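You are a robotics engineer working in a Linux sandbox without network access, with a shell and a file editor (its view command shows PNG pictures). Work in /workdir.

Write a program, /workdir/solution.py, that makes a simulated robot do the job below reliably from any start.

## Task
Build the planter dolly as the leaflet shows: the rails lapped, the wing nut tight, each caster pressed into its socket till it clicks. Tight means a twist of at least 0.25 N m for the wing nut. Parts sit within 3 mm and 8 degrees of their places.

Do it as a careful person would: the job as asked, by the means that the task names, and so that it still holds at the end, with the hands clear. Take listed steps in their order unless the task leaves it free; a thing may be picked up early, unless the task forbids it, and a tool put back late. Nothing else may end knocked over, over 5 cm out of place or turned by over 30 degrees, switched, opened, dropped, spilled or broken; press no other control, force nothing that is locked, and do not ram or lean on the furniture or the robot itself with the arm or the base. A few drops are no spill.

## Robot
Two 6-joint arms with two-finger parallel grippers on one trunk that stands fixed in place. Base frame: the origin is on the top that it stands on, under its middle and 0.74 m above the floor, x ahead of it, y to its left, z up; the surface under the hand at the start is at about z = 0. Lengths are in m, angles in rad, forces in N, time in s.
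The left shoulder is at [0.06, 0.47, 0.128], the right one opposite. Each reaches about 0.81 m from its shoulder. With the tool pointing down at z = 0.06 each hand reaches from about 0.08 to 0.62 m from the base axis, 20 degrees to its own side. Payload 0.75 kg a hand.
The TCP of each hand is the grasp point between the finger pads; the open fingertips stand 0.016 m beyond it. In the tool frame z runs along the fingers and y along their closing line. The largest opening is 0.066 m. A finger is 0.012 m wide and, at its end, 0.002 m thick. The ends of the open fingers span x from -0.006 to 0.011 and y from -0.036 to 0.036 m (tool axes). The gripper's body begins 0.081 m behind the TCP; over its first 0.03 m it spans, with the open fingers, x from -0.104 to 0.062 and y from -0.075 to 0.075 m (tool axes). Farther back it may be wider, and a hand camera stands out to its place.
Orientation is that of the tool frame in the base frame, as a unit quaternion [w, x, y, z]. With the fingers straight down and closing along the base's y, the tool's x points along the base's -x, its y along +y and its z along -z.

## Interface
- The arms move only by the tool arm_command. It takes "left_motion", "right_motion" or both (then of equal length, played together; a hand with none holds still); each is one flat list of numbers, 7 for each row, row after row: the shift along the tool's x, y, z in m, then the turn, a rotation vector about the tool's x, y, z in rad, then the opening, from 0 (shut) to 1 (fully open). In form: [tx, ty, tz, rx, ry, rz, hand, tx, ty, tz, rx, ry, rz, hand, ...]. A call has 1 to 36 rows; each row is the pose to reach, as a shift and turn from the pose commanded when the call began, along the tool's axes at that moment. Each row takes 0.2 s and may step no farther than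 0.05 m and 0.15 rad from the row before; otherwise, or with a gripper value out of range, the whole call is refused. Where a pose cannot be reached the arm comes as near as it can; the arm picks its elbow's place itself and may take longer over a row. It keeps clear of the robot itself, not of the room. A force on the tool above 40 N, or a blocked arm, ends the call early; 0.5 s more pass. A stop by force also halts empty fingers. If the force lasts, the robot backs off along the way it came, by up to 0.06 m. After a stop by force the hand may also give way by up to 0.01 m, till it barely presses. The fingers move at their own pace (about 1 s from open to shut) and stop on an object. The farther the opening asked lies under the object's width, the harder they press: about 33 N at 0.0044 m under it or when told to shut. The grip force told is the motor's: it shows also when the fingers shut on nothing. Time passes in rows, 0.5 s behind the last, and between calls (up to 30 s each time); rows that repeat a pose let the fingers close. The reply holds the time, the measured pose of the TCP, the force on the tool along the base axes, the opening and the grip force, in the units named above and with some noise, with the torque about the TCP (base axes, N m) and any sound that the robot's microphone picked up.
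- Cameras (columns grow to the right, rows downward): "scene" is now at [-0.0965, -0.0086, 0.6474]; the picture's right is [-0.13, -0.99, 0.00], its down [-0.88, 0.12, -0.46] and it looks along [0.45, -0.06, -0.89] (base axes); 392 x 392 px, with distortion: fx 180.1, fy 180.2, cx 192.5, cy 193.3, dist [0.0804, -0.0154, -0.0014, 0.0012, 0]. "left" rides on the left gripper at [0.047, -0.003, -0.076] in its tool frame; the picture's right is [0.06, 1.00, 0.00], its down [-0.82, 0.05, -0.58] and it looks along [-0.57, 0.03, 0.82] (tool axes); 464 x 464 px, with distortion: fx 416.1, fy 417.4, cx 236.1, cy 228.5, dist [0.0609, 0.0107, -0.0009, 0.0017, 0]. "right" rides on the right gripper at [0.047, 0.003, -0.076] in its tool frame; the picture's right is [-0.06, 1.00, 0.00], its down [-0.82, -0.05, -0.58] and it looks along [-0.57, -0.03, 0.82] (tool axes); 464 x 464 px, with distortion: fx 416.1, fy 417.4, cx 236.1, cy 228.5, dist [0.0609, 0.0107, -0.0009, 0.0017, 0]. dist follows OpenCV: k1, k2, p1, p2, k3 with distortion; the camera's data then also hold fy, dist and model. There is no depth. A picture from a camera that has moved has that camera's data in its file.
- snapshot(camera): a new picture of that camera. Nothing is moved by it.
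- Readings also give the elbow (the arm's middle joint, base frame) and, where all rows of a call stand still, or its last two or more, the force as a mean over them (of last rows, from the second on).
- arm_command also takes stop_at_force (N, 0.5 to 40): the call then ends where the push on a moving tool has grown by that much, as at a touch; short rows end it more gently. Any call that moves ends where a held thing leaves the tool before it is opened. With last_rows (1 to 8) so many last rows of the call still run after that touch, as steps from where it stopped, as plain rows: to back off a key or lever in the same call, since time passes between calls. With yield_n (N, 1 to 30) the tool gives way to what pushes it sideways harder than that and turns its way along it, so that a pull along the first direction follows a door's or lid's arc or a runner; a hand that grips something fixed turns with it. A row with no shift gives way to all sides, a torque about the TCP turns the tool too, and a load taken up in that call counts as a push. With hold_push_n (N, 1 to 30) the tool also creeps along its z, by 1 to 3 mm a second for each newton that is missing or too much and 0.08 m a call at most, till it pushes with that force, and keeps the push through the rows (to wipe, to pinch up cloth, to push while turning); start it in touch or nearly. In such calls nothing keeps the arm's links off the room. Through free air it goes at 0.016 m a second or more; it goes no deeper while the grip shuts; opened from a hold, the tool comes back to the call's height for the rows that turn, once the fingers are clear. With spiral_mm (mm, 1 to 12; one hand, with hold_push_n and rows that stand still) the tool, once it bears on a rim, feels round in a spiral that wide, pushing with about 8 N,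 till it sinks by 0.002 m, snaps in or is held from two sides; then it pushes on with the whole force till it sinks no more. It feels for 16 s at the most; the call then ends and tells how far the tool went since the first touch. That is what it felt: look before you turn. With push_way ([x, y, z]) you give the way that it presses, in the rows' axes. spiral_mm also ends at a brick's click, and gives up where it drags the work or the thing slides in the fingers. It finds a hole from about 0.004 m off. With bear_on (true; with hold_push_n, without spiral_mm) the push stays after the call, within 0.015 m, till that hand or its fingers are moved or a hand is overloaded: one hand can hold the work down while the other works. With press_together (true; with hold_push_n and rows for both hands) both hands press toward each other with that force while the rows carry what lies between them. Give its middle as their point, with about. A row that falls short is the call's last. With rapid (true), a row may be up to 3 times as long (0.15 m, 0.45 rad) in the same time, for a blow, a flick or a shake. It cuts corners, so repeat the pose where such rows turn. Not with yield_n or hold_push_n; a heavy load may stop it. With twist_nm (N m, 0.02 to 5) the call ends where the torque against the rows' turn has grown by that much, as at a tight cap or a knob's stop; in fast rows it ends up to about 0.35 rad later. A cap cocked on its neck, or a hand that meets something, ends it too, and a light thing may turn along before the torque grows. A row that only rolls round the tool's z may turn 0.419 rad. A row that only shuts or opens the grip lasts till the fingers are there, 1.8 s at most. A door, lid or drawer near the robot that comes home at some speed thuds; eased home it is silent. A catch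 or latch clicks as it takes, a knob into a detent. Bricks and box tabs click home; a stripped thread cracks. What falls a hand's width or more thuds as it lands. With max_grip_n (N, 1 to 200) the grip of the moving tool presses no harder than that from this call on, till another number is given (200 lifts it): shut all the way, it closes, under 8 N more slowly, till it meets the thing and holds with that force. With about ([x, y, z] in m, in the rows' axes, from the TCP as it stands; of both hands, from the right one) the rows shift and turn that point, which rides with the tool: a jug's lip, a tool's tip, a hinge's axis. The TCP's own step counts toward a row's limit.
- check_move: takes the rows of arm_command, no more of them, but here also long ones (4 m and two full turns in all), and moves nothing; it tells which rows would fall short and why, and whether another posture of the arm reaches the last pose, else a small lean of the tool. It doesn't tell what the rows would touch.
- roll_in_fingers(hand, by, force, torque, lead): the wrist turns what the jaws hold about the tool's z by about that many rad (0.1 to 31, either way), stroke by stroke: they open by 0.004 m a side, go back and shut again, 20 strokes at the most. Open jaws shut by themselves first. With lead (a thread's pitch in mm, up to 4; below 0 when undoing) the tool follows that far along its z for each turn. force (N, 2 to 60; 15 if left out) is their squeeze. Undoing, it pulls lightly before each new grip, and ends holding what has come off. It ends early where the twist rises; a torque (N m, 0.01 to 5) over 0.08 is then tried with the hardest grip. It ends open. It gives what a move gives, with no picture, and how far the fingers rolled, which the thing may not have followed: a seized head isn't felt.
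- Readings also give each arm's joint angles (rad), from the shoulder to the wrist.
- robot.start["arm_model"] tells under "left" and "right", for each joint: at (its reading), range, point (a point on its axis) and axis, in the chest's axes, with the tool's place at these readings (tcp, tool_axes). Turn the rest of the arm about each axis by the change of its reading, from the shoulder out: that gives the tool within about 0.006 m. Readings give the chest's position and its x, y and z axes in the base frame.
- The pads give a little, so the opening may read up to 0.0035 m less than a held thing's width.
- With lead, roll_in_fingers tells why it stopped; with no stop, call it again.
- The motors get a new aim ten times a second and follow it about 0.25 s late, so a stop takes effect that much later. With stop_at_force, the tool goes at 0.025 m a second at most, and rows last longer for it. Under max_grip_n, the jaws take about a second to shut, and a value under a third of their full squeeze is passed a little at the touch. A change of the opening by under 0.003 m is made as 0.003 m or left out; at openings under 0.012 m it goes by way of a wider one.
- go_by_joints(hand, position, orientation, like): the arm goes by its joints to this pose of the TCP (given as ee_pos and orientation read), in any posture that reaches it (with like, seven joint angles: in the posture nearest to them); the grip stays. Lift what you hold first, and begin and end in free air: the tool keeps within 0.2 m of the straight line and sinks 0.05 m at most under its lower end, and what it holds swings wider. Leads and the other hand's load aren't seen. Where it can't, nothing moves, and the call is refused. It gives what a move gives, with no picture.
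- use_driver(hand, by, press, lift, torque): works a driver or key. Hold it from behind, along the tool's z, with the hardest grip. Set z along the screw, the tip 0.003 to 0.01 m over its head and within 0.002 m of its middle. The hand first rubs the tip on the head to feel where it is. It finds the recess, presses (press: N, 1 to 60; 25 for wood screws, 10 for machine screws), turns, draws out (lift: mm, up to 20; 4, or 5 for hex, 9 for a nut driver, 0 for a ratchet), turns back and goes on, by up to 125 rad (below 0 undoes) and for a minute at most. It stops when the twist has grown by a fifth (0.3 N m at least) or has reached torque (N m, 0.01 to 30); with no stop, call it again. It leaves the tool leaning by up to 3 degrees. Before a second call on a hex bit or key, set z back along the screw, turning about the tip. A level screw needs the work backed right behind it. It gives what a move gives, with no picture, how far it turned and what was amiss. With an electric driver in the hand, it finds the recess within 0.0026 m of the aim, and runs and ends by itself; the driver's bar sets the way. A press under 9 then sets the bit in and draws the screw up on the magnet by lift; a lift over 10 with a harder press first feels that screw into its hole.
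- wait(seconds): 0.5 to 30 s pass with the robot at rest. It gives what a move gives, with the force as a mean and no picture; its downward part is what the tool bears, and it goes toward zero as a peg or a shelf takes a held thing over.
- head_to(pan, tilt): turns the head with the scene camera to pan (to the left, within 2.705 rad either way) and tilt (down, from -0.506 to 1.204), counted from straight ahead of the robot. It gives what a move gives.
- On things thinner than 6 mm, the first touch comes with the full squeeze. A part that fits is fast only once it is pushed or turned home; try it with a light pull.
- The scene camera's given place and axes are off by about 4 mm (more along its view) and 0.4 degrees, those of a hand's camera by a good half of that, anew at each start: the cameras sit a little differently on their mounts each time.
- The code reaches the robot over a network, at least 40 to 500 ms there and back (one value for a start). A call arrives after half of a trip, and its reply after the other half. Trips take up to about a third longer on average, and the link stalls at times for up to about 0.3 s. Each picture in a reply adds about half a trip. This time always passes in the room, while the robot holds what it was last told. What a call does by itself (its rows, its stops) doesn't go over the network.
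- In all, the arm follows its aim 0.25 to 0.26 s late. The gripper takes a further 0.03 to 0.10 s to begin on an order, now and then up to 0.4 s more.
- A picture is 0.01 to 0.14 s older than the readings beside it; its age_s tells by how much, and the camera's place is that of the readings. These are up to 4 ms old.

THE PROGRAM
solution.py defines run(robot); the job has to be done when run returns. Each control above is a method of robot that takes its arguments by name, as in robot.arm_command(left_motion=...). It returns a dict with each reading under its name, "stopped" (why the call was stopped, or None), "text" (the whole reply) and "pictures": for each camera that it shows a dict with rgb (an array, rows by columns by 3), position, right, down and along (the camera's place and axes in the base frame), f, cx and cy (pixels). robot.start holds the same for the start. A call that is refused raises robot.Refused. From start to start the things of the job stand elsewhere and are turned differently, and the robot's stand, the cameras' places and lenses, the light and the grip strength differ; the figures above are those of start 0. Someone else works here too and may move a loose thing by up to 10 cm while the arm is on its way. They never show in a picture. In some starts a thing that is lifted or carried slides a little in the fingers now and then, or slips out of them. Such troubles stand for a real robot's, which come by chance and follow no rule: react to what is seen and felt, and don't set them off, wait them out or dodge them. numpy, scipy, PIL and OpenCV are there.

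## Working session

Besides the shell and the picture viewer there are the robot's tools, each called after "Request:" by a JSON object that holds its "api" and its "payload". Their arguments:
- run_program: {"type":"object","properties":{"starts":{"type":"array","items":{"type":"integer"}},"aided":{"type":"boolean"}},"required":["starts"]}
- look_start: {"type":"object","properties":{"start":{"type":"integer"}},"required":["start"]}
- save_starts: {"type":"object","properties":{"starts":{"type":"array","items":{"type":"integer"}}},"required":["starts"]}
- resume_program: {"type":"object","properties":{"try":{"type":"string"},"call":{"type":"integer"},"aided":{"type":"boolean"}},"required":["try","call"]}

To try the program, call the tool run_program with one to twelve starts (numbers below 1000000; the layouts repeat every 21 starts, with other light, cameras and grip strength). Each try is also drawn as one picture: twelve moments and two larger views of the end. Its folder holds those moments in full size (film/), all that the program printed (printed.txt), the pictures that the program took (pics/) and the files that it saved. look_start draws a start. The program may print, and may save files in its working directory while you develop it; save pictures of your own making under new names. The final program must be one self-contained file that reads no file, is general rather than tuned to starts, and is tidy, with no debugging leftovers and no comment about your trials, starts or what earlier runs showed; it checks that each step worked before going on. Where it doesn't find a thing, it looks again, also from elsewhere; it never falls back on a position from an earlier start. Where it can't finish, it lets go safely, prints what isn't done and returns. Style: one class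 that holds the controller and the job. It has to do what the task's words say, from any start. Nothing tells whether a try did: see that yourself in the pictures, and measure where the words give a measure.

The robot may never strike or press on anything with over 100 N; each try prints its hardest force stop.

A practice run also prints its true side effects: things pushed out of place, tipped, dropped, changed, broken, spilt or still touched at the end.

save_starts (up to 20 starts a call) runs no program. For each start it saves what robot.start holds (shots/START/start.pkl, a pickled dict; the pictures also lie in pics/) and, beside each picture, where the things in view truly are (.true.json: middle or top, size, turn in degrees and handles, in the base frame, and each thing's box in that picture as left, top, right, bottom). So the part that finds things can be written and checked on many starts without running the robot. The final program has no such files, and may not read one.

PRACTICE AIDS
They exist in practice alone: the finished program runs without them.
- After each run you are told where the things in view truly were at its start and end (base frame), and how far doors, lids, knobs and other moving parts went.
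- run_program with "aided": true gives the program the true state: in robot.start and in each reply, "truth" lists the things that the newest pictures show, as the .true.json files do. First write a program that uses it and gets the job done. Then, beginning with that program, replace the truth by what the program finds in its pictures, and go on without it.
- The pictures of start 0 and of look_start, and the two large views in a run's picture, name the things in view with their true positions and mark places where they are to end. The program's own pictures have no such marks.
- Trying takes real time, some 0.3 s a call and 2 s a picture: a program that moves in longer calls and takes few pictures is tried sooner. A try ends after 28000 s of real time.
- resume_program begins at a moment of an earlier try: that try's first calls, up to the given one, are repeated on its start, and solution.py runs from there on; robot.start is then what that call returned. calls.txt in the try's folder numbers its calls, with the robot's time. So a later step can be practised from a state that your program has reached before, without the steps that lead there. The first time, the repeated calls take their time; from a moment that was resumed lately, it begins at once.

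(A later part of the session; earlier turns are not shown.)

Request:
{"api": "run_program", "payload": {"starts": [10,11,18,13,14,8], "aided": true}}

```text
start 10: the program ran to its end; ended at 3114 s after 1535 calls; force stops 0; side effects: none; picture: runs/048_start10/film.png
truly, at the start (base frame, m): bolt rail middle [0.381, 0.036, 0.02], turned -19.0 degrees; cross rail middle [0.41, 0.311, 0.013], turned 77.0 degrees; caster socket middle [0.088, 0.212, 0.016], turned -178.0 degrees; caster socket middle [0.183, 0.104, 0.016], turned -18.0 degrees; caster socket middle [0.16, 0.222, 0.016], turned 106.0 degrees; caster socket middle [0.217, 0.375, 0.016], turned 59.0 degrees; wing nut middle [0.194, 0.319, 0.009], turned -150.0 degrees; stem caster middle [0.289, -0.11, 0.013], turned -166.0 degrees; stem caster middle [0.111, 0.031, 0.013], turned 159.0 degrees; stem caster middle [0.428, -0.109, 0.013], turned -149.0 degrees; stem caster middle [0.522, -0.279, 0.013], turned 128.0 degrees; caster block middle [0.32, -0.255, 0.018], turned -90.0 degrees; caster block middle [0.215, -0.215, 0.018], turned -90.0 degrees; socket block middle [0.28, 0.325, 0.013], turned -90.0 degrees; leaflet middle [0.705, -0.024, 0.133], turned -90.0 degrees
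truly, at the end (base frame, m): bolt rail middle [0.293, 0.04, 0.02], turned -80.0 degrees; cross rail middle [0.293, 0.04, 0.013], turned 11.0 degrees; caster socket middle [0.416, 0.063, 0.023], turned -143.0 degrees; caster socket middle [0.17, 0.017, 0.023], turned 131.0 degrees; wing nut middle [0.293, 0.04, 0.038], turned -79.0 degrees; stem caster middle [0.266, 0.173, 0.054], turned 118.0 degrees; stem caster middle [0.414, 0.074, 0.054], turned 100.0 degrees; stem caster middle [0.175, 0.007, 0.054], turned -65.0 degrees; stem caster middle [0.312, -0.072, 0.054], turned 101.0 degrees; socket block middle [0.28, 0.325, 0.013], turned -90.0 degrees; caster block middle [0.32, -0.255, 0.018], turned -90.0 degrees; caster block middle [0.215, -0.215, 0.018], turned -90.0 degrees
Setback: the bolt rail slipped out of the fingers
#251 DROP cross rail [393.69  80.09 128.76]
Setback: the cross rail slipped out of the fingers
#412 DROP wing nut [295.87 176.46  61.31]
Setback: the wing nut slipped out of the fingers
Setback: there was no way to move the wing nut from where it lay
#602 DROP wing nut [251.82  31.03 137.41]
Setback: the wing nut slipped out of the fingers
Setback: the fingers missed the socket
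#1055 DROP socket [203.08 189.76 117.48]
Setback: the socket slipped out of the fingers
Setback: the caster slipped out of the fingers
The dolly is built.
#1535 END t=3114 cpu=308

start 11: the program ran to its end; ended at 2374 s after 1194 calls; force stops 0; side effects: none; picture: runs/048_start11/film.png
truly, at the start (base frame, m): bolt rail middle [0.335, 0.186, 0.02], turned -168.0 degrees; cross rail middle [0.267, 0.616, 0.013], turned -17.0 degrees; caster socket middle [0.497, 0.311, 0.016], turned -54.0 degrees; caster socket middle [0.456, 0.461, 0.016], turned 144.0 degrees; caster socket middle [0.363, 0.373, 0.016], turned -120.0 degrees; caster socket middle [0.289, 0.097, 0.016], turned -151.0 degrees; wing nut middle [0.113, 0.208, 0.009], turned 85.0 degrees; stem caster middle [0.114, 0.028, 0.013], turned -12.0 degrees; stem caster middle [0.508, -0.203, 0.013], turned 146.0 degrees; stem caster middle [0.429, 0.037, 0.013], turned 10.0 degrees; stem caster middle [0.103, -0.23, 0.013], turned 59.0 degrees; caster block middle [0.32, -0.155, 0.018], turned -90.0 degrees; caster block middle [0.215, -0.115, 0.018], turned -90.0 degrees; socket block middle [0.28, 0.425, 0.013], turned -90.0 degrees; leaflet middle [0.682, 0.118, 0.133], turned -89.0 degrees
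truly, at the end (base frame, m): bolt rail middle [0.289, 0.216, 0.02], turned -136.0 degrees; cross rail middle [0.289, 0.216, 0.013], turned -45.0 degrees; caster socket middle [0.377, 0.126, 0.023], turned -108.0 degrees; wing nut middle [0.289, 0.216, 0.038], turned 86.0 degrees; stem caster middle [0.39, 0.299, 0.054], turned -14.0 degrees; stem caster middle [0.366, 0.127, 0.054], turned 179.0 degrees; stem caster middle [0.189, 0.125, 0.054], turned -153.0 degrees; stem caster middle [0.209, 0.297, 0.054], turned -45.0 degrees; socket block middle [0.28, 0.425, 0.013], turned -90.0 degrees
#313 DROP socket [346.99 152.63 106.3 ]
Setback: the socket slipped out of the fingers
#467 DROP socket [276.06 130.05  89.83]
Setback: the socket slipped out of the fingers
#624 DROP socket [283.22 129.91  98.59]
Setback: the socket slipped out of the fingers
#708 DROP socket [292.81  98.94  76.49]
Setback: the socket slipped out of the fingers
The dolly is built.
#1194 END t=2374 cpu=219

start 18: the program ran to its end; ended at 2306 s after 1262 calls; force stops 0; side effects: none; picture: runs/048_start18/film.png
truly, at the start (base frame, m): bolt rail middle [0.375, -0.012, 0.02], turned 45.0 degrees; cross rail middle [0.2, 0.195, 0.013], turned -90.0 degrees; caster socket middle [0.317, 0.368, 0.016], turned -95.0 degrees; caster socket middle [0.128, 0.047, 0.016], turned -87.0 degrees; caster socket middle [0.231, 0.406, 0.016], turned 133.0 degrees; caster socket middle [0.105, 0.259, 0.016], turned 58.0 degrees; wing nut middle [0.11, -0.293, 0.009], turned -25.0 degrees; stem caster middle [0.162, -0.062, 0.013], turned 85.0 degrees; stem caster middle [0.174, -0.173, 0.013], turned -94.0 degrees; stem caster middle [0.475, -0.209, 0.013], turned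 123.0 degrees; stem caster middle [0.35, -0.183, 0.013], turned 90.0 degrees; socket block middle [0.28, 0.225, 0.013], turned -90.0 degrees; caster block middle [0.215, -0.315, 0.018], turned -90.0 degrees; caster block middle [0.32, -0.355, 0.018], turned -90.0 degrees; leaflet middle [0.683, -0.114, 0.133], turned -89.0 degrees
truly, at the end (base frame, m): bolt rail middle [0.297, -0.012, 0.02], turned 55.0 degrees; cross rail middle [0.297, -0.012, 0.013], turned -33.0 degrees; caster socket middle [0.368, 0.091, 0.023], turned 177.0 degrees; caster socket middle [0.192, 0.057, 0.023], turned 102.0 degrees; caster socket middle [0.226, -0.115, 0.023], turned -53.0 degrees; wing nut middle [0.297, -0.012, 0.038], turned 10.0 degrees; stem caster middle [0.199, 0.049, 0.054], turned -50.0 degrees; stem caster middle [0.219, -0.123, 0.054], turned -125.0 degrees; stem caster middle [0.36, 0.1, 0.054], turned 130.0 degrees; stem caster middle [0.402, -0.07, 0.054], turned 86.0 degrees; caster block middle [0.32, -0.355, 0.018], turned -90.0 degrees; caster block middle [0.215, -0.315, 0.018], turned -90.0 degrees; socket block middle [0.28, 0.225, 0.013], turned -90.0 degrees
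Setback: the cross rail is not where it was
#220 DROP wing nut [ 100.54 -123.37   64.77]
Setback: the wing nut slipped out of the fingers
#467 DROP socket [196.96  24.01 105.94]
Setback: the socket slipped out of the fingers
#599 DROP socket [183.64 152.36 119.99]
Setback: the socket slipped out of the fingers
Setback: the socket is not where it was
#816 DROP socket [227.24  73.46  91.08]
Setback: the socket slipped out of the fingers
The dolly is built.
#1262 END t=2306 cpu=223

start 13: the program ran to its end; ended at 1339 s after 605 calls; force stops 0; side effects: none; picture: runs/048_start13/film.png
truly, at the start (base frame, m): bolt rail middle [0.296, -0.019, 0.02], turned -115.0 degrees; cross rail middle [0.149, 0.17, 0.013], turned -94.0 degrees; caster socket middle [0.467, 0.292, 0.016], turned 129.0 degrees; caster socket middle [0.396, 0.169, 0.016], turned 33.0 degrees; caster socket middle [0.303, 0.243, 0.016], turned -164.0 degrees; caster socket middle [0.294, 0.35, 0.016], turned 107.0 degrees; wing nut middle [0.15, -0.132, 0.009], turned -134.0 degrees; stem caster middle [0.07, -0.248, 0.013], turned 108.0 degrees; stem caster middle [0.388, -0.366, 0.013], turned -151.0 degrees; stem caster middle [0.401, -0.257, 0.013], turned 119.0 degrees; stem caster middle [0.033, -0.125, 0.013], turned 116.0 degrees; caster block middle [0.27, -0.305, 0.018], turned -90.0 degrees; caster block middle [0.165, -0.265, 0.018], turned -90.0 degrees; socket block middle [0.23, 0.275, 0.013], turned -90.0 degrees; leaflet middle [0.619, -0.113, 0.133], turned -83.0 degrees
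truly, at the end (base frame, m): bolt rail middle [0.297, -0.019, 0.02], turned -114.0 degrees; cross rail middle [0.256, 0.023, 0.041], turned -62.0 degrees; caster socket middle [0.467, 0.292, 0.016], turned 129.0 degrees; caster socket middle [0.396, 0.169, 0.016], turned 33.0 degrees; caster socket middle [0.303, 0.243, 0.016], turned -164.0 degrees; caster socket middle [0.294, 0.35, 0.016], turned 107.0 degrees; wing nut middle [0.15, -0.132, 0.009], turned -134.0 degrees; stem caster middle [0.07, -0.248, 0.013], turned 108.0 degrees; stem caster middle [0.388, -0.366, 0.013], turned -151.0 degrees; stem caster middle [0.401, -0.257, 0.013], turned 119.0 degrees; stem caster middle [0.033, -0.125, 0.013], turned 116.0 degrees; caster block middle [0.27, -0.305, 0.018], turned -90.0 degrees; socket block middle [0.23, 0.275, 0.013], turned -90.0 degrees; caster block middle [0.165, -0.265, 0.018], turned -90.0 degrees
#81 DROP cross rail [252.54 -61.04 139.36]
Setback: the cross rail slipped out of the fingers
Setback: the cross rail is not where it was
Setback: the cross rail is not where it was
Setback: the cross rail is not where it was
Setback: the cross rail is not where it was
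Setback: the cross rail is not where it was
Setback: the cross rail is not where it was
Setback: the cross rail is not where it was
Not fitted: 1 x cross rail, 1 x wing nut, 4 x socket, 4 x caster
#605 END t=1339 cpu=188

start 14: the program ran to its end; ended at 1385 s after 742 calls; force stops 0; side effects: none; picture: runs/048_start14/film.png
truly, at the start (base frame, m): bolt rail middle [0.437, -0.019, 0.02], turned 88.0 degrees; cross rail middle [0.202, 0.132, 0.013], turned -94.0 degrees; caster socket middle [0.134, 0.317, 0.016], turned -100.0 degrees; caster socket middle [0.373, 0.022, 0.016], turned 157.0 degrees; caster socket middle [0.281, -0.084, 0.016], turned -22.0 degrees; caster socket middle [0.383, 0.26, 0.016], turned -70.0 degrees; wing nut middle [0.095, 0.053, 0.009], turned 133.0 degrees; stem caster middle [0.132, -0.149, 0.013], turned 7.0 degrees; stem caster middle [0.447, -0.305, 0.013], turned -160.0 degrees; stem caster middle [0.056, -0.279, 0.013], turned 82.0 degrees; stem caster middle [0.456, -0.424, 0.013], turned 58.0 degrees; socket block middle [0.28, 0.175, 0.013], turned -90.0 degrees; caster block middle [0.215, -0.365, 0.018], turned -90.0 degrees; caster block middle [0.32, -0.405, 0.018], turned -90.0 degrees; leaflet middle [0.679, -0.067, 0.133], turned -89.0 degrees
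truly, at the end (base frame, m): bolt rail middle [0.306, -0.025, 0.02], turned 52.0 degrees; cross rail middle [0.306, -0.025, 0.013], turned -37.0 degrees; caster socket middle [0.384, 0.072, 0.023], turned -171.0 degrees; caster socket middle [0.207, 0.05, 0.023], turned -75.0 degrees; wing nut middle [0.306, -0.025, 0.038], turned 62.0 degrees; stem caster middle [0.41, -0.091, 0.054], turned 69.0 degrees; stem caster middle [0.222, -0.132, 0.054], turned -127.0 degrees; stem caster middle [0.198, 0.043, 0.054], turned -142.0 degrees; stem caster middle [0.377, 0.081, 0.054], turned 129.0 degrees; caster block middle [0.32, -0.405, 0.018], turned -90.0 degrees; caster block middle [0.215, -0.365, 0.018], turned -90.0 degrees; socket block middle [0.28, 0.175, 0.013], turned -90.0 degrees
#119 DROP bolt rail [381.59 -42.56  65.57]
Setback: the bolt rail slipped out of the fingers
The dolly is built.
#742 END t=1385 cpu=104

start 8: the program ran to its end; ended at 2307 s after 1141 calls; force stops 0; side effects: none; picture: runs/048_start8/film.png
truly, at the start (base frame, m): bolt rail middle [0.38, 0.002, 0.02], turned 178.0 degrees; cross rail middle [0.163, 0.241, 0.013], turned -102.0 degrees; caster socket middle [0.423, 0.258, 0.016], turned 48.0 degrees; caster socket middle [0.252, 0.123, 0.016], turned -77.0 degrees; caster socket middle [0.334, 0.08, 0.016], turned -67.0 degrees; caster socket middle [0.484, 0.303, 0.016], turned -172.0 degrees; wing nut middle [0.075, -0.269, 0.009], turned -34.0 degrees; stem caster middle [0.126, -0.179, 0.013], turned -39.0 degrees; stem caster middle [0.219, -0.417, 0.013], turned 54.0 degrees; stem caster middle [0.154, -0.074, 0.013], turned 70.0 degrees; stem caster middle [0.424, -0.211, 0.013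], turned -105.0 degrees; caster block middle [0.32, -0.305, 0.018], turned -90.0 degrees; socket block middle [0.28, 0.275, 0.013], turned -90.0 degrees; caster block middle [0.215, -0.265, 0.018], turned -90.0 degrees; leaflet middle [0.679, -0.004, 0.133], turned -89.0 degrees
truly, at the end (base frame, m): bolt rail middle [0.32, -0.017, 0.02], turned 136.0 degrees; cross rail middle [0.32, -0.017, 0.013], turned 46.0 degrees; caster socket middle [0.233, -0.107, 0.023], turned 32.0 degrees; caster socket middle [0.407, 0.073, 0.023], turned -99.0 degrees; caster socket middle [0.231, 0.07, 0.023], turned -100.0 degrees; stem caster middle [0.222, 0.064, 0.054], turned -147.0 degrees; stem caster middle [0.401, 0.082, 0.054], turned 123.0 degrees; stem caster middle [0.233, -0.096, 0.054], turned 93.0 degrees; stem caster middle [0.42, -0.101, 0.054], turned 16.0 degrees; caster block middle [0.317, -0.306, 0.018], turned -88.0 degrees; socket block middle [0.28, 0.275, 0.013], turned -90.0 degrees; caster block middle [0.213, -0.269, 0.018], turned -90.0 degrees
#140 DROP wing nut [ 311.14 -177.97   67.61]
Setback: the wing nut slipped out of the fingers
#402 DROP socket [223.16  18.06 105.3 ]
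Setback: the socket slipped out of the fingers
#800 DROP caster [ 398.93 -102.3   176.1 ]
Setback: the caster slipped out of the fingers
#895 DROP caster [ 423.73 -218.72   83.62]
Setback: the caster slipped out of the fingers
The dolly is built.
#1141 END t=2307 cpu=198
```

```bash
cd /workdir; ls; wc -l src/*.py; ls dev; cat solution.py
```

```text
dev
mont.py
pics
runs
shots
solution.py
src
start0
tmp
   158 src/10_geometry.py
   151 src/20_shapes.py
    89 src/22_kinds.py
   187 src/30_vision.py
    87 src/32_specks.py
   183 src/34_search.py
    20 src/40_helpers.py
   113 src/42_grasps.py
   201 src/50_motion.py
   222 src/60_look.py
   167 src/70_plan.py
   195 src/80_hands.py
    71 src/85_nut.py
   160 src/90_job.py
  2004 total
__pycache__
an1.py
an10.py
an2.py
an3.py
an4.py
an5.py
an6.py
an7.py
an8.py
an9.py
b1.py
b10.py
b11.py
b12.py
b13.py
b2.py
b3.py
b4.py
b5.py
b6.py
b7.py
b8.py
b9.py
c1.py
c2.py
c3.py
c4.py
c5.py
c6.py
c7.py
c8.py
cad.py
d1.py
d2.py
d3.py
d4.py
d5.py
d6.py
d7.py
d8.py
d9.py
devrun.py
e1.py
e10.py
e11.py
e12.py
e13.py
e2.py
e3.py
e4.py
e5.py
e6.py
e7.py
e8.py
e9.py
ed.py
f1.py
f2.py
f3.py
f4.py
g1.py
g10.py
g11.py
g12.py
g2.py
g3.py
g4.py
g5.py
g6.py
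g7.py
g8.py
g9.py
h1.py
h2.py
h3.py
h4.py
h5.py
h6.py
hook.py
kin.py
m.py
mot.py
pfit.py
plot.py
rp.py
rs.py
sb.py
sheet.py
truth.py
vis.py
import sys; sys.path.insert(0,'/workdir/dev')
from devrun import *
def run(robot): butter(0.25);full(robot)
```

```bash
cd /workdir; cat src/10_geometry.py src/20_shapes.py src/22_kinds.py
```

```text
"""Builds the planter dolly: laps the rails, tightens the wing nut, sets the sockets, presses in the casters.

The hand cameras survey the table. Specks of the table top that show in several pictures calibrate both
arms, and shape models fitted to the pictures' edges give the parts' poses. Every grasp is planned against
a height map of what was seen, and every step is checked by sight and feel before the next one begins.
"""
import itertools
import math
from collections import Counter
from contextlib import suppress
from types import SimpleNamespace as Record

import cv2
import numpy as np
from scipy.ndimage import maximum_filter
from scipy.spatial import ConvexHull
from scipy.spatial.transform import Rotation

MM = 0.001
DEG = math.pi / 180
UP = np.array([0.0, 0.0, 1.0])


# ---------------------------------------------------------------- rigid motions

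def rx(angle):
    c, s = math.cos(angle), math.sin(angle)
    return np.array([[1, 0, 0], [0, c, -s], [0, s, c]])


def ry(angle):
    c, s = math.cos(angle), math.sin(angle)
    return np.array([[c, 0, s], [0, 1, 0], [-s, 0, c]])


def rz(angle):
    c, s = math.cos(angle), math.sin(angle)
    return np.array([[c, -s, 0], [s, c, 0], [0, 0, 1]])


def frame(turn=np.eye(3), place=(0, 0, 0)):
    pose = np.eye(4)
    pose[:3, :3], pose[:3, 3] = turn, place
    return pose


def inverse(pose):
    return frame(pose[:3, :3].T, -pose[:3, :3].T @ pose[:3, 3])


def shifted(pose, by):
    return frame(pose[:3, :3], pose[:3, 3] + by)


def apply(pose, points):
    return np.asarray(points) @ pose[:3, :3].T + pose[:3, 3]


def from_twist(twist):
    return frame(cv2.Rodrigues(np.array(twist[3:], float))[0], twist[:3])


def to_twist(pose):
    return np.r_[pose[:3, 3], Rotation.from_matrix(pose[:3, :3]).as_rotvec()]


def unit(vectors):
    return vectors / np.maximum(np.linalg.norm(vectors, axis=-1, keepdims=True), 1e-12)


def wrap(angle, period=2 * math.pi):
    return (angle + period / 2) % period - period / 2


def heading(pose):
    return math.atan2(pose[1, 0], pose[0, 0])


def apart(a, b):
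    """Distance and angle between two poses."""
    cosine = (np.trace(a[:3, :3].T @ b[:3, :3]) - 1) / 2
    return np.linalg.norm(a[:3, 3] - b[:3, 3]), math.acos(np.clip(cosine, -1, 1))


# ---------------------------------------------------------------- the arms

HANDS = ('left', 'right')
SIDE = {'left': 1, 'right': -1}
SHOULDER = {hand: np.array([0.06, 0.47 * SIDE[hand], 0.128]) for hand in HANDS}
READING_SIGN = {'left': np.array([-1, 1, 1, -1, 1, -1]), 'right': np.ones(6)}
UPPER_ARM, FOREARM, WRIST_TO_TCP = np.array([0.05955, 0, 0.3]), 0.3, 0.1997
JOINT_LOW = np.array([-2.6, -1.6, 0.5, -2.0, 0.3, -2.95])
JOINT_HIGH = np.array([2.6, 1.17, 2.85, 2.0, 2.12, 2.95])
JOINT_PLAY = np.array([2.8, 17, 4.2, 2.2, 2.4, 2.2]) / 1000
JOINT_STIFFNESS = np.array([200, 200, 200, 60, 60, 60])
TOOL_DOWN = np.diag([-1.0, 1.0, -1.0])


def arm_chain(hand, q):
    """The tool's pose, and a point on and the direction of each joint's axis."""
    base = rz(q[0])
    upper = base @ ry(q[1])
    fore = upper @ ry(q[2])
    rolled = fore @ rz(q[3])
    tool = rolled @ ry(q[4]) @ rz(q[5])
    elbow = SHOULDER[hand] + upper @ UPPER_ARM
    wrist = elbow + fore[:, 2] * FOREARM
    points = np.array([SHOULDER[hand], SHOULDER[hand], elbow, wrist, wrist, wrist])
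    axes = np.array([UP, base[:, 1], base[:, 1], fore[:, 2], rolled[:, 1], tool[:, 2]])
    return frame(tool, wrist + tool[:, 2] * WRIST_TO_TCP), points, axes


def forward(hand, q):
    return arm_chain(hand, q)[0]


def backward(hand, pose):
    """The elbow-up joint angles that give this tool pose; None if it is out of reach."""
    x, y, z = pose[:3, 3] - pose[:3, 2] * WRIST_TO_TCP - SHOULDER[hand]
    out, upper, kink = math.hypot(x, y), math.hypot(*UPPER_ARM), math.atan2(UPPER_ARM[0], UPPER_ARM[2])
    cosine = (out * out + z * z - upper * upper - FOREARM ** 2) / (2 * upper * FOREARM)
    if abs(cosine) >= 1:
        return None
    bend = math.acos(cosine)
    pan = math.atan2(y, x)
    lift = math.atan2(out, z) - math.atan2(FOREARM * math.sin(bend), upper + FOREARM * cosine) - kink
    wrist = (rz(pan) @ ry(lift + bend + kink)).T @ pose[:3, :3]
    return np.array([pan, lift, bend + kink, math.atan2(wrist[1, 2], wrist[0, 2]),
                     math.acos(np.clip(wrist[2, 2], -1, 1)), math.atan2(wrist[2, 1], -wrist[2, 0])])


def nearby_joints(hand, q, pose):
    """The joint angles that give a pose very near to that of q."""
    tool, points, axes = arm_chain(hand, q)
    slope = np.c_[np.cross(axes, tool[:3, 3] - points), axes].T
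    miss = np.r_[pose[:3, 3] - tool[:3, 3], to_twist(pose @ inverse(tool))[3:]]
    return q + np.linalg.lstsq(slope, miss, rcond=1e-3)[0]


def sag(hand, q):
    """How far each soft joint's command has to lie beyond its angle to carry the arm's weight."""
    tool, points, axes = arm_chain(hand, q)
    tool_lever = np.cross(axes, tool[:3, 3] - points)[:, 2]
    wrist_lever = np.cross(axes, points[4] - points)[:, 2]
    return tool_lever * [0, 0.02, 0.012, 0.037, 0.015, 0] + wrist_lever * [0, 0.018, 0.008, 0, 0, 0]


def bearing(hand, q, force):
    """How far the joints' commands have to lead for a blocked tool to press straight down with this force."""
    tool, points, axes = arm_chain(hand, q)
    lever = np.cross(axes, tool[:3, 3] - points)[:, 2]
    return -force * lever / JOINT_STIFFNESS - JOINT_PLAY * np.tanh(lever / 0.05)


def opening_for(width):
    return float(np.interp(width / MM, [0, 10, 20, 32.8, 50, 66], [0, 0.15, 0.3, 0.5, 0.75, 1]))


# ---------------------------------------------------------------- shapes (drawn in mm, kept in m)

AXLE = 12, 0, 35


def solid(corners):
    corners = np.asarray(corners, float) * MM
    middle = (corners.max(0) + corners.min(0)) / 2
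    hull = ConvexHull(corners)
    return Record(corners=corners[hull.vertices], faces=corners[hull.simplices], middle=middle,
                  planes=np.unique(np.round(hull.equations, 6), axis=0),
                  radius=np.linalg.norm(corners - middle, axis=1).max())


def skin(solids, spacing):
    """Points spread over the faces of convex solids."""
    points = []
    for face in np.concatenate([s.faces for s in solids]):
        n = math.ceil(np.linalg.norm(face - np.roll(face, 1, 0), axis=1).max() / spacing)
        shares = [(i, j, n - i - j) for i in range(n + 1) for j in range(n + 1 - i)]
        points.append(np.array(shares) @ face / n)
    points = np.concatenate([s.corners for s in solids] + points)
    return points[np.unique(np.round(points / spacing * 1.5), axis=0, return_index=True)[1]]


def lathe(profile, at=(0, 0, 0), axes=(0, 1, 2), sides=32, creases=True, cuts=()):
    """A turned piece. profile: (radius, height) up its outside; cuts: where a new convex part begins."""
    def point(radius, height, angle):
        return np.array([radius * math.cos(angle), radius * math.sin(angle), height])[list(axes)]

    step = 2 * math.pi / sides
    slopes = np.diff(np.array(profile, float), axis=0)
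    normals = unit(np.c_[slopes[:, 1], -slopes[:, 0]])
    edges = []
    for angle, (k, corner) in itertools.product(np.arange(sides) * step, enumerate(profile[:-1])):
        start = point(*corner, angle) + at
        if k > 0 and corner[0] > 0:
            edges.append((start, point(*corner, angle + step) + at, point(*normals[k - 1], angle + step / 2),
                          point(*normals[k], angle + step / 2), creases and normals[k - 1] @ normals[k] < 0.9))
        if normals[k][0] > 0.1:
            edges.append((start, point(*profile[k + 1], angle) + at, point(*normals[k], angle - step / 2),
                          point(*normals[k], angle + step / 2), False))
    return edges, [[point(*corner, n * step) + at for corner in profile[i:j] for n in range(sides)]
                   for i, j in itertools.pairwise([0, *cuts, len(profile)])]


def prism(outline, y0, y1, convex_parts=None):
    """An outline of (x, z) corners, anticlockwise, pulled from y0 to y1."""
    sides = np.roll(outline, -1, 0) - np.array(outline, float)
    normals = unit(np.c_[sides[:, 1], np.zeros(len(sides)), -sides[:, 0]])
    edges = []
    for k, ((x, z), (dx, dz)) in enumerate(zip(outline, sides)):
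        edges += [((x, y0, z), (x + dx, y0, z + dz), normals[k], (0, -1, 0), True),
                  ((x, y1, z), (x + dx, y1, z + dz), normals[k], (0, 1, 0), True),
                  ((x, y0, z), (x, y1, z), normals[k - 1], normals[k], normals[k - 1] @ normals[k] < 0.5)]
    return edges, [[(x, y, z) for x, z in part for y in (y0, y1)] for part in convex_parts or [outline]]


def rim(centre, radius, normal=(0, 0, 1)):
    """A circle drawn on a face: the mouth of a hole or the edge of a hub."""
    across = np.array([1.0, 0, 0]), np.cross(normal, [1.0, 0, 0])
    points = [centre + radius * (math.cos(a) * across[0] + math.sin(a) * across[1])
              for a in np.linspace(0, 2 * math.pi, 25)]
    return [(a, b, normal, normal, True) for a, b in itertools.pairwise(points)], []


def box(x0, x1, z0, z1):
    return [(x0, z0), (x1, z0), (x1, z1), (x0, z1)]


def shape(*pieces, relief=0):
    """relief: how deep inside the convex solids an edge may lie and still be seen."""
    edges = [edge for piece in pieces for edge in piece[0]]
    start, end, left, right, crease = (np.array(column, float) for column in zip(*edges))
    solids = [solid(corners) for piece in pieces for corners in piece[1]]
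    corners = np.concatenate([s.corners for s in solids])
    middle = (corners.max(0) + corners.min(0)) / 2
    return Record(start=start * MM, end=end * MM, left=left, right=right, crease=crease, solids=solids,
                  corners=corners, middle=middle, radius=np.linalg.norm(corners - middle, axis=1).max(),
                  skin=skin(solids, 7 * MM), relief=relief * MM)


def rail(with_bolt):
    notch = [(-150, 0), (150, 0), (150, 26), (23.1, 26), (23.1, 13), (-23.1, 13), (-23.1, 26), (-150, 26)]
    ends = [box(-150, -23.1, 0, 26), box(23.1, 150, 0, 26)]
    holes = [rim((x, 0, 26), 7.9) for x in (-125, 125)]
    if with_bolt:
        bolt = lathe([(4, 13), (4, 38.5), (3.1, 40.2), (0, 40.2)], sides=20, creases=False)
        return prism(notch, -22.5, 22.5, ends + [box(-150, 150, 0, 13)]), bolt, *holes
    flipped = [(x, 26 - z) for x, z in notch[::-1]]
    return prism(flipped, -22.5, 22.5, ends + [box(-150, 150, 13, 26)]), rim((0, 0, 26), 4.65), *holes


def crosswise(piece):
    edges, solids = piece
    turn = rz(90 * DEG).T
    return [(*(np.array(edge[:4]) @ turn), edge[4]) for edge in edges], [np.array(corners) @ turn for corners in solids]


def socket_shape():
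    return shape(lathe([(0, 0), (6.5, 0), (7.5, 0.9), (7.5, 18.8), (12, 18.8), (12, 29.6), (11.1, 31), (5.95, 31),
                        (4.35, 29.2), (4.35, 28)], cuts=(4,)), relief=2.6)


def nut_shape():
    wing = [(7, 3), (14, 5.85), (19.95, 14.4), (20.6, 16.7), (18.55, 21.5), (16.3, 22.9), (11.2, 21.6), (6.75, 13.2)]
    return shape(lathe([(0, 0), (9.05, 0), (9.05, 12.2), (8.55, 12.7), (0, 12.7)]), prism(wing, -1.9, 1.9),
                 prism([(-x, z) for x, z in wing[::-1]], -1.9, 1.9),
                 rim((0, 0, 12.7), 4.3), rim((0, 0, 0), 4.8, (0, 0, -1)))


def caster_shape():
    """The origin is under the collar, the stem points down, and the wheel's axle runs along y."""
    stem = [(0, -25.2), (3.9, -25.2), (3.9, 0), (9, 0), (9, 4), (13.4, 4), (13.4, 9), (0, 9)]
    fork = [(-11.8, 9.2), (13, 9.2), (19.2, 34), (18.3, 37.3), (16.2, 39.2), (13.6, 41), (11, 40.9), (6.7, 38.3)]
    tyre = [(0, -9.5), (18.9, -9.5), (22.85, -6), (22.85, 6), (18.9, 9.5), (0, 9.5)]
    axle = [(0, -14.4), (3.3, -14.4), (3.3, 14.4), (0, 14.4)]
    return shape(lathe(stem, sides=24, cuts=(3, 5)), prism(fork, 11.2, 12.75), prism(fork, -12.75, -11.2),
                 lathe(tyre, AXLE, (1, 2, 0)), lathe(axle, AXLE, (1, 2, 0), sides=16),
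                 *[rim(np.add(AXLE, (0, 10.1 * side, 0)), 15.1, (0, side, 0)) for side in (-1, 1)])


def block_shape(length, width, height, holes, radius):
    return shape(prism(box(-length / 2, length / 2, 0, height), -width / 2, width / 2),
                 *[rim((x, 0, height), radius) for x in holes])


def finger_solid(side, width):
    """One finger in the tool frame, with the jaws this far apart."""
    sections = [(16, -0.5, 10, 0, 2), (-36, -24, 27, 4, 25), (-48, -25, 26, 5, 28), (-70, -19, 21, 6, 28)]
    return solid([(x, side * (y + width / MM / 2), z) for z, x0, x1, y0, y1 in sections
                  for x in (x0, x1) for y in (y0, y1)])


def fingertip_outline():
    """The edges of the fully open fingertips that the hand's camera sees against the table."""
    lines = [((7, 32.9, 16.4), (0.2, 32.9, 16.4)), ((-2.4, 33.2, 13.3), (-7.6, 34.7, -0.9)),
             ((9, 36.3, 13.9), (11.3, 41.2, 2.5))]
    start, end = np.concatenate([np.array(lines) * [1, side, 1] * MM for side in (-1, 1)]).transpose(1, 0, 2)
    facing_camera = np.tile(-UP, (len(start), 1))
    return Record(start=start, end=end, left=facing_camera, right=facing_camera, crease=1, solids=[], relief=0)


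def gripper_body():
    """Slide, camera, motor, bracket and wrist in the tool frame, each with some room to spare."""
    bracket = [(-108, -86), (-127, -119), (-78, -146), (-50, -110)]
    parts = [(box(-26, 26, -103, -66), 82), (box(36, 70, -98, -66), 16), (box(-48, 18, -141, -91), 36),
             (bracket, 32), (box(-46, 46, -240, -129), 46)]
    return [solid([(x, y, z) for x, z in outline for y in (-half, half)]) for outline, half in parts]


# ---------------------------------------------------------------- the things on the table

def kind(name, model, colour=None, count=0, rests=((0, 0, 180),), hue=0):
    """rests: its ways to lie on a level top, in degrees: tipped about x, then about y, and the turn after which
    it looks the same again."""
    poses = [frame(ry(pitch * DEG) @ rx(roll * DEG)) for roll, pitch, _ in rests]
    rests = [Record(pose=shifted(pose, -UP * apply(pose, model.corners)[:, 2].min()), period=period * DEG)
             for pose, (*_, period) in zip(poses, rests)]
    return Record(name=name, shape=model, colour=colour, count=count, rests=rests, hue=hue)


TABLE, GREY, WOOD, ORANGE = range(4)
RAIL_TOP, HOLE_SPAN, BOLT_TOP = 26 * MM, 125 * MM, 40 * MM
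SOCKET_NECK, SOCKET_HEIGHT = 19 * MM, 31 * MM

BOLT_RAIL = kind('bolt rail', shape(*rail(with_bolt=True)), WOOD, 1, hue=1)
CROSS_RAIL = kind('cross rail', shape(*rail(with_bolt=False)), WOOD, 1, hue=-1)
FRAME = kind('lapped rails', shape(*rail(with_bolt=True), *map(crosswise, rail(with_bolt=False))), WOOD, 1)
SOCKET_BLOCK = kind('socket block', block_shape(199, 44, 26, (-75, -25, 25, 75), 7.75), WOOD, 1)
CASTER_BLOCK = kind('caster block', block_shape(141, 70, 36, (-49, 49), 4.3), WOOD, 2)
SOCKET = kind('socket', socket_shape(), ORANGE, 4, ((0, 0, 0), (90, 0, 360), (180, 0, 0), (76, 0, 360)))
NUT = kind('wing nut', nut_shape(), GREY, 1, ((90, 0, 360), (0, 0, 180), (124, 0, 360)))
CASTER = kind('caster', caster_shape(), GREY, 4, ((90, 0, 360), (-90, 0, 360), (0, -95, 360), (0, 60, 360)))
LEAFLET = kind('leaflet', shape(prism([(0, 0), (193, 0), (165, 265), (150, 265)], -210, 210)), GREY, 1,
               ((0, 0, 180), (180, 180, 180)))
SEARCHES = (LEAFLET,), (BOLT_RAIL, CROSS_RAIL, CASTER_BLOCK, SOCKET_BLOCK), (SOCKET,), (CASTER,), (NUT,)
MAST = kind('camera mast', shape(lathe([(0, 0), (65, 0), (65, 30), (40, 30), (40, 700), (0, 700)], sides=12, cuts=(3,))))
ARM_BASE = kind('arm base', shape(lathe([(0, 0), (114, 0), (114, 25), (75, 25), (75, 170), (0, 170)], sides=12, cuts=(3,))))
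WALL = kind('wall', shape(prism(box(-200, 850, 0, 900), -100, 100)))
UNSEEN = kind('unseen things', shape(prism([(-200, 0), (850, 0), (850, 350), (620, 350), (500, 100), (-200, 100)], -900, 900,
                                           [box(-200, 850, 0, 100), [(500, 100), (850, 100), (850, 350), (620, 350)]])))


def thing(of_kind, pose):
    """built: it is on the dolly and moves with it; done: it is home and fast."""
    return Record(kind=of_kind, pose=pose, built=False, done=False)


def walls(edges):
    """Where walls may stand beside a table that reaches this far to the right and to the left."""
    return [thing(WALL, frame(place=(0, side * max(side * edge + 0.26, 0.83), 0))) for side, edge in zip((-1, 1), edges)]


def middle_of(item):
    return apply(item.pose, item.kind.shape.middle)


# ---------------------------------------------------------------- height maps

MAP_ORIGIN, MAP_CELL, MAP_SIZE = np.array([-0.2, -0.9]), 2 * MM, (525, 900)


def cell_of(points):
    cells = np.rint((points[..., :2] - MAP_ORIGIN) / MAP_CELL).astype(int)
    return cells[..., 0].clip(0, MAP_SIZE[0] - 1), cells[..., 1].clip(0, MAP_SIZE[1] - 1)


def height_map(things):
    """The height of the highest thing over each cell of the table."""
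    heights = np.zeros(MAP_SIZE, np.float32)
    for item in things:
        for part in item.kind.shape.solids:
            corners = apply(item.pose, part.corners)
            (x0, x1), (y0, y1) = cell_of(np.array([corners.min(0), corners.max(0)]))
            places = np.dstack(np.mgrid[x0:x1 + 1, y0:y1 + 1]) * MAP_CELL + MAP_ORIGIN
            normals = part.planes[:, :3] @ item.pose[:3, :3].T
            room = normals @ item.pose[:3, 3] - part.planes[:, 3] + 0.7 * MM * np.hypot(*normals[:, :2].T)
            level = (room - places @ normals[:, :2].T) / np.where(np.abs(normals[:, 2]) < 1e-6, 1e-6, normals[:, 2])
            roofs = normals[:, 2] > -1e-6
            top, bottom = level[..., roofs].min(2), level[..., ~roofs].max(2)
            patch = heights[x0:x1 + 1, y0:y1 + 1]
            np.maximum(patch, np.where(top > bottom, top, 0), out=patch)
    return heights


def widened(heights, margin):
    return cv2.dilate(heights, disc(round(margin / MAP_CELL)))


def free_room(heights):
    """For each cell, how far away the nearest thing is."""
    return cv2.distanceTransform(np.uint8(heights == 0), cv2.DIST_L2, 5) * MAP_CELL


def headroom(heights, points):
    """How far the lowest of these points stays over what is under it."""
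    return (points[..., 2] - heights[cell_of(points)]).min(-1)
```

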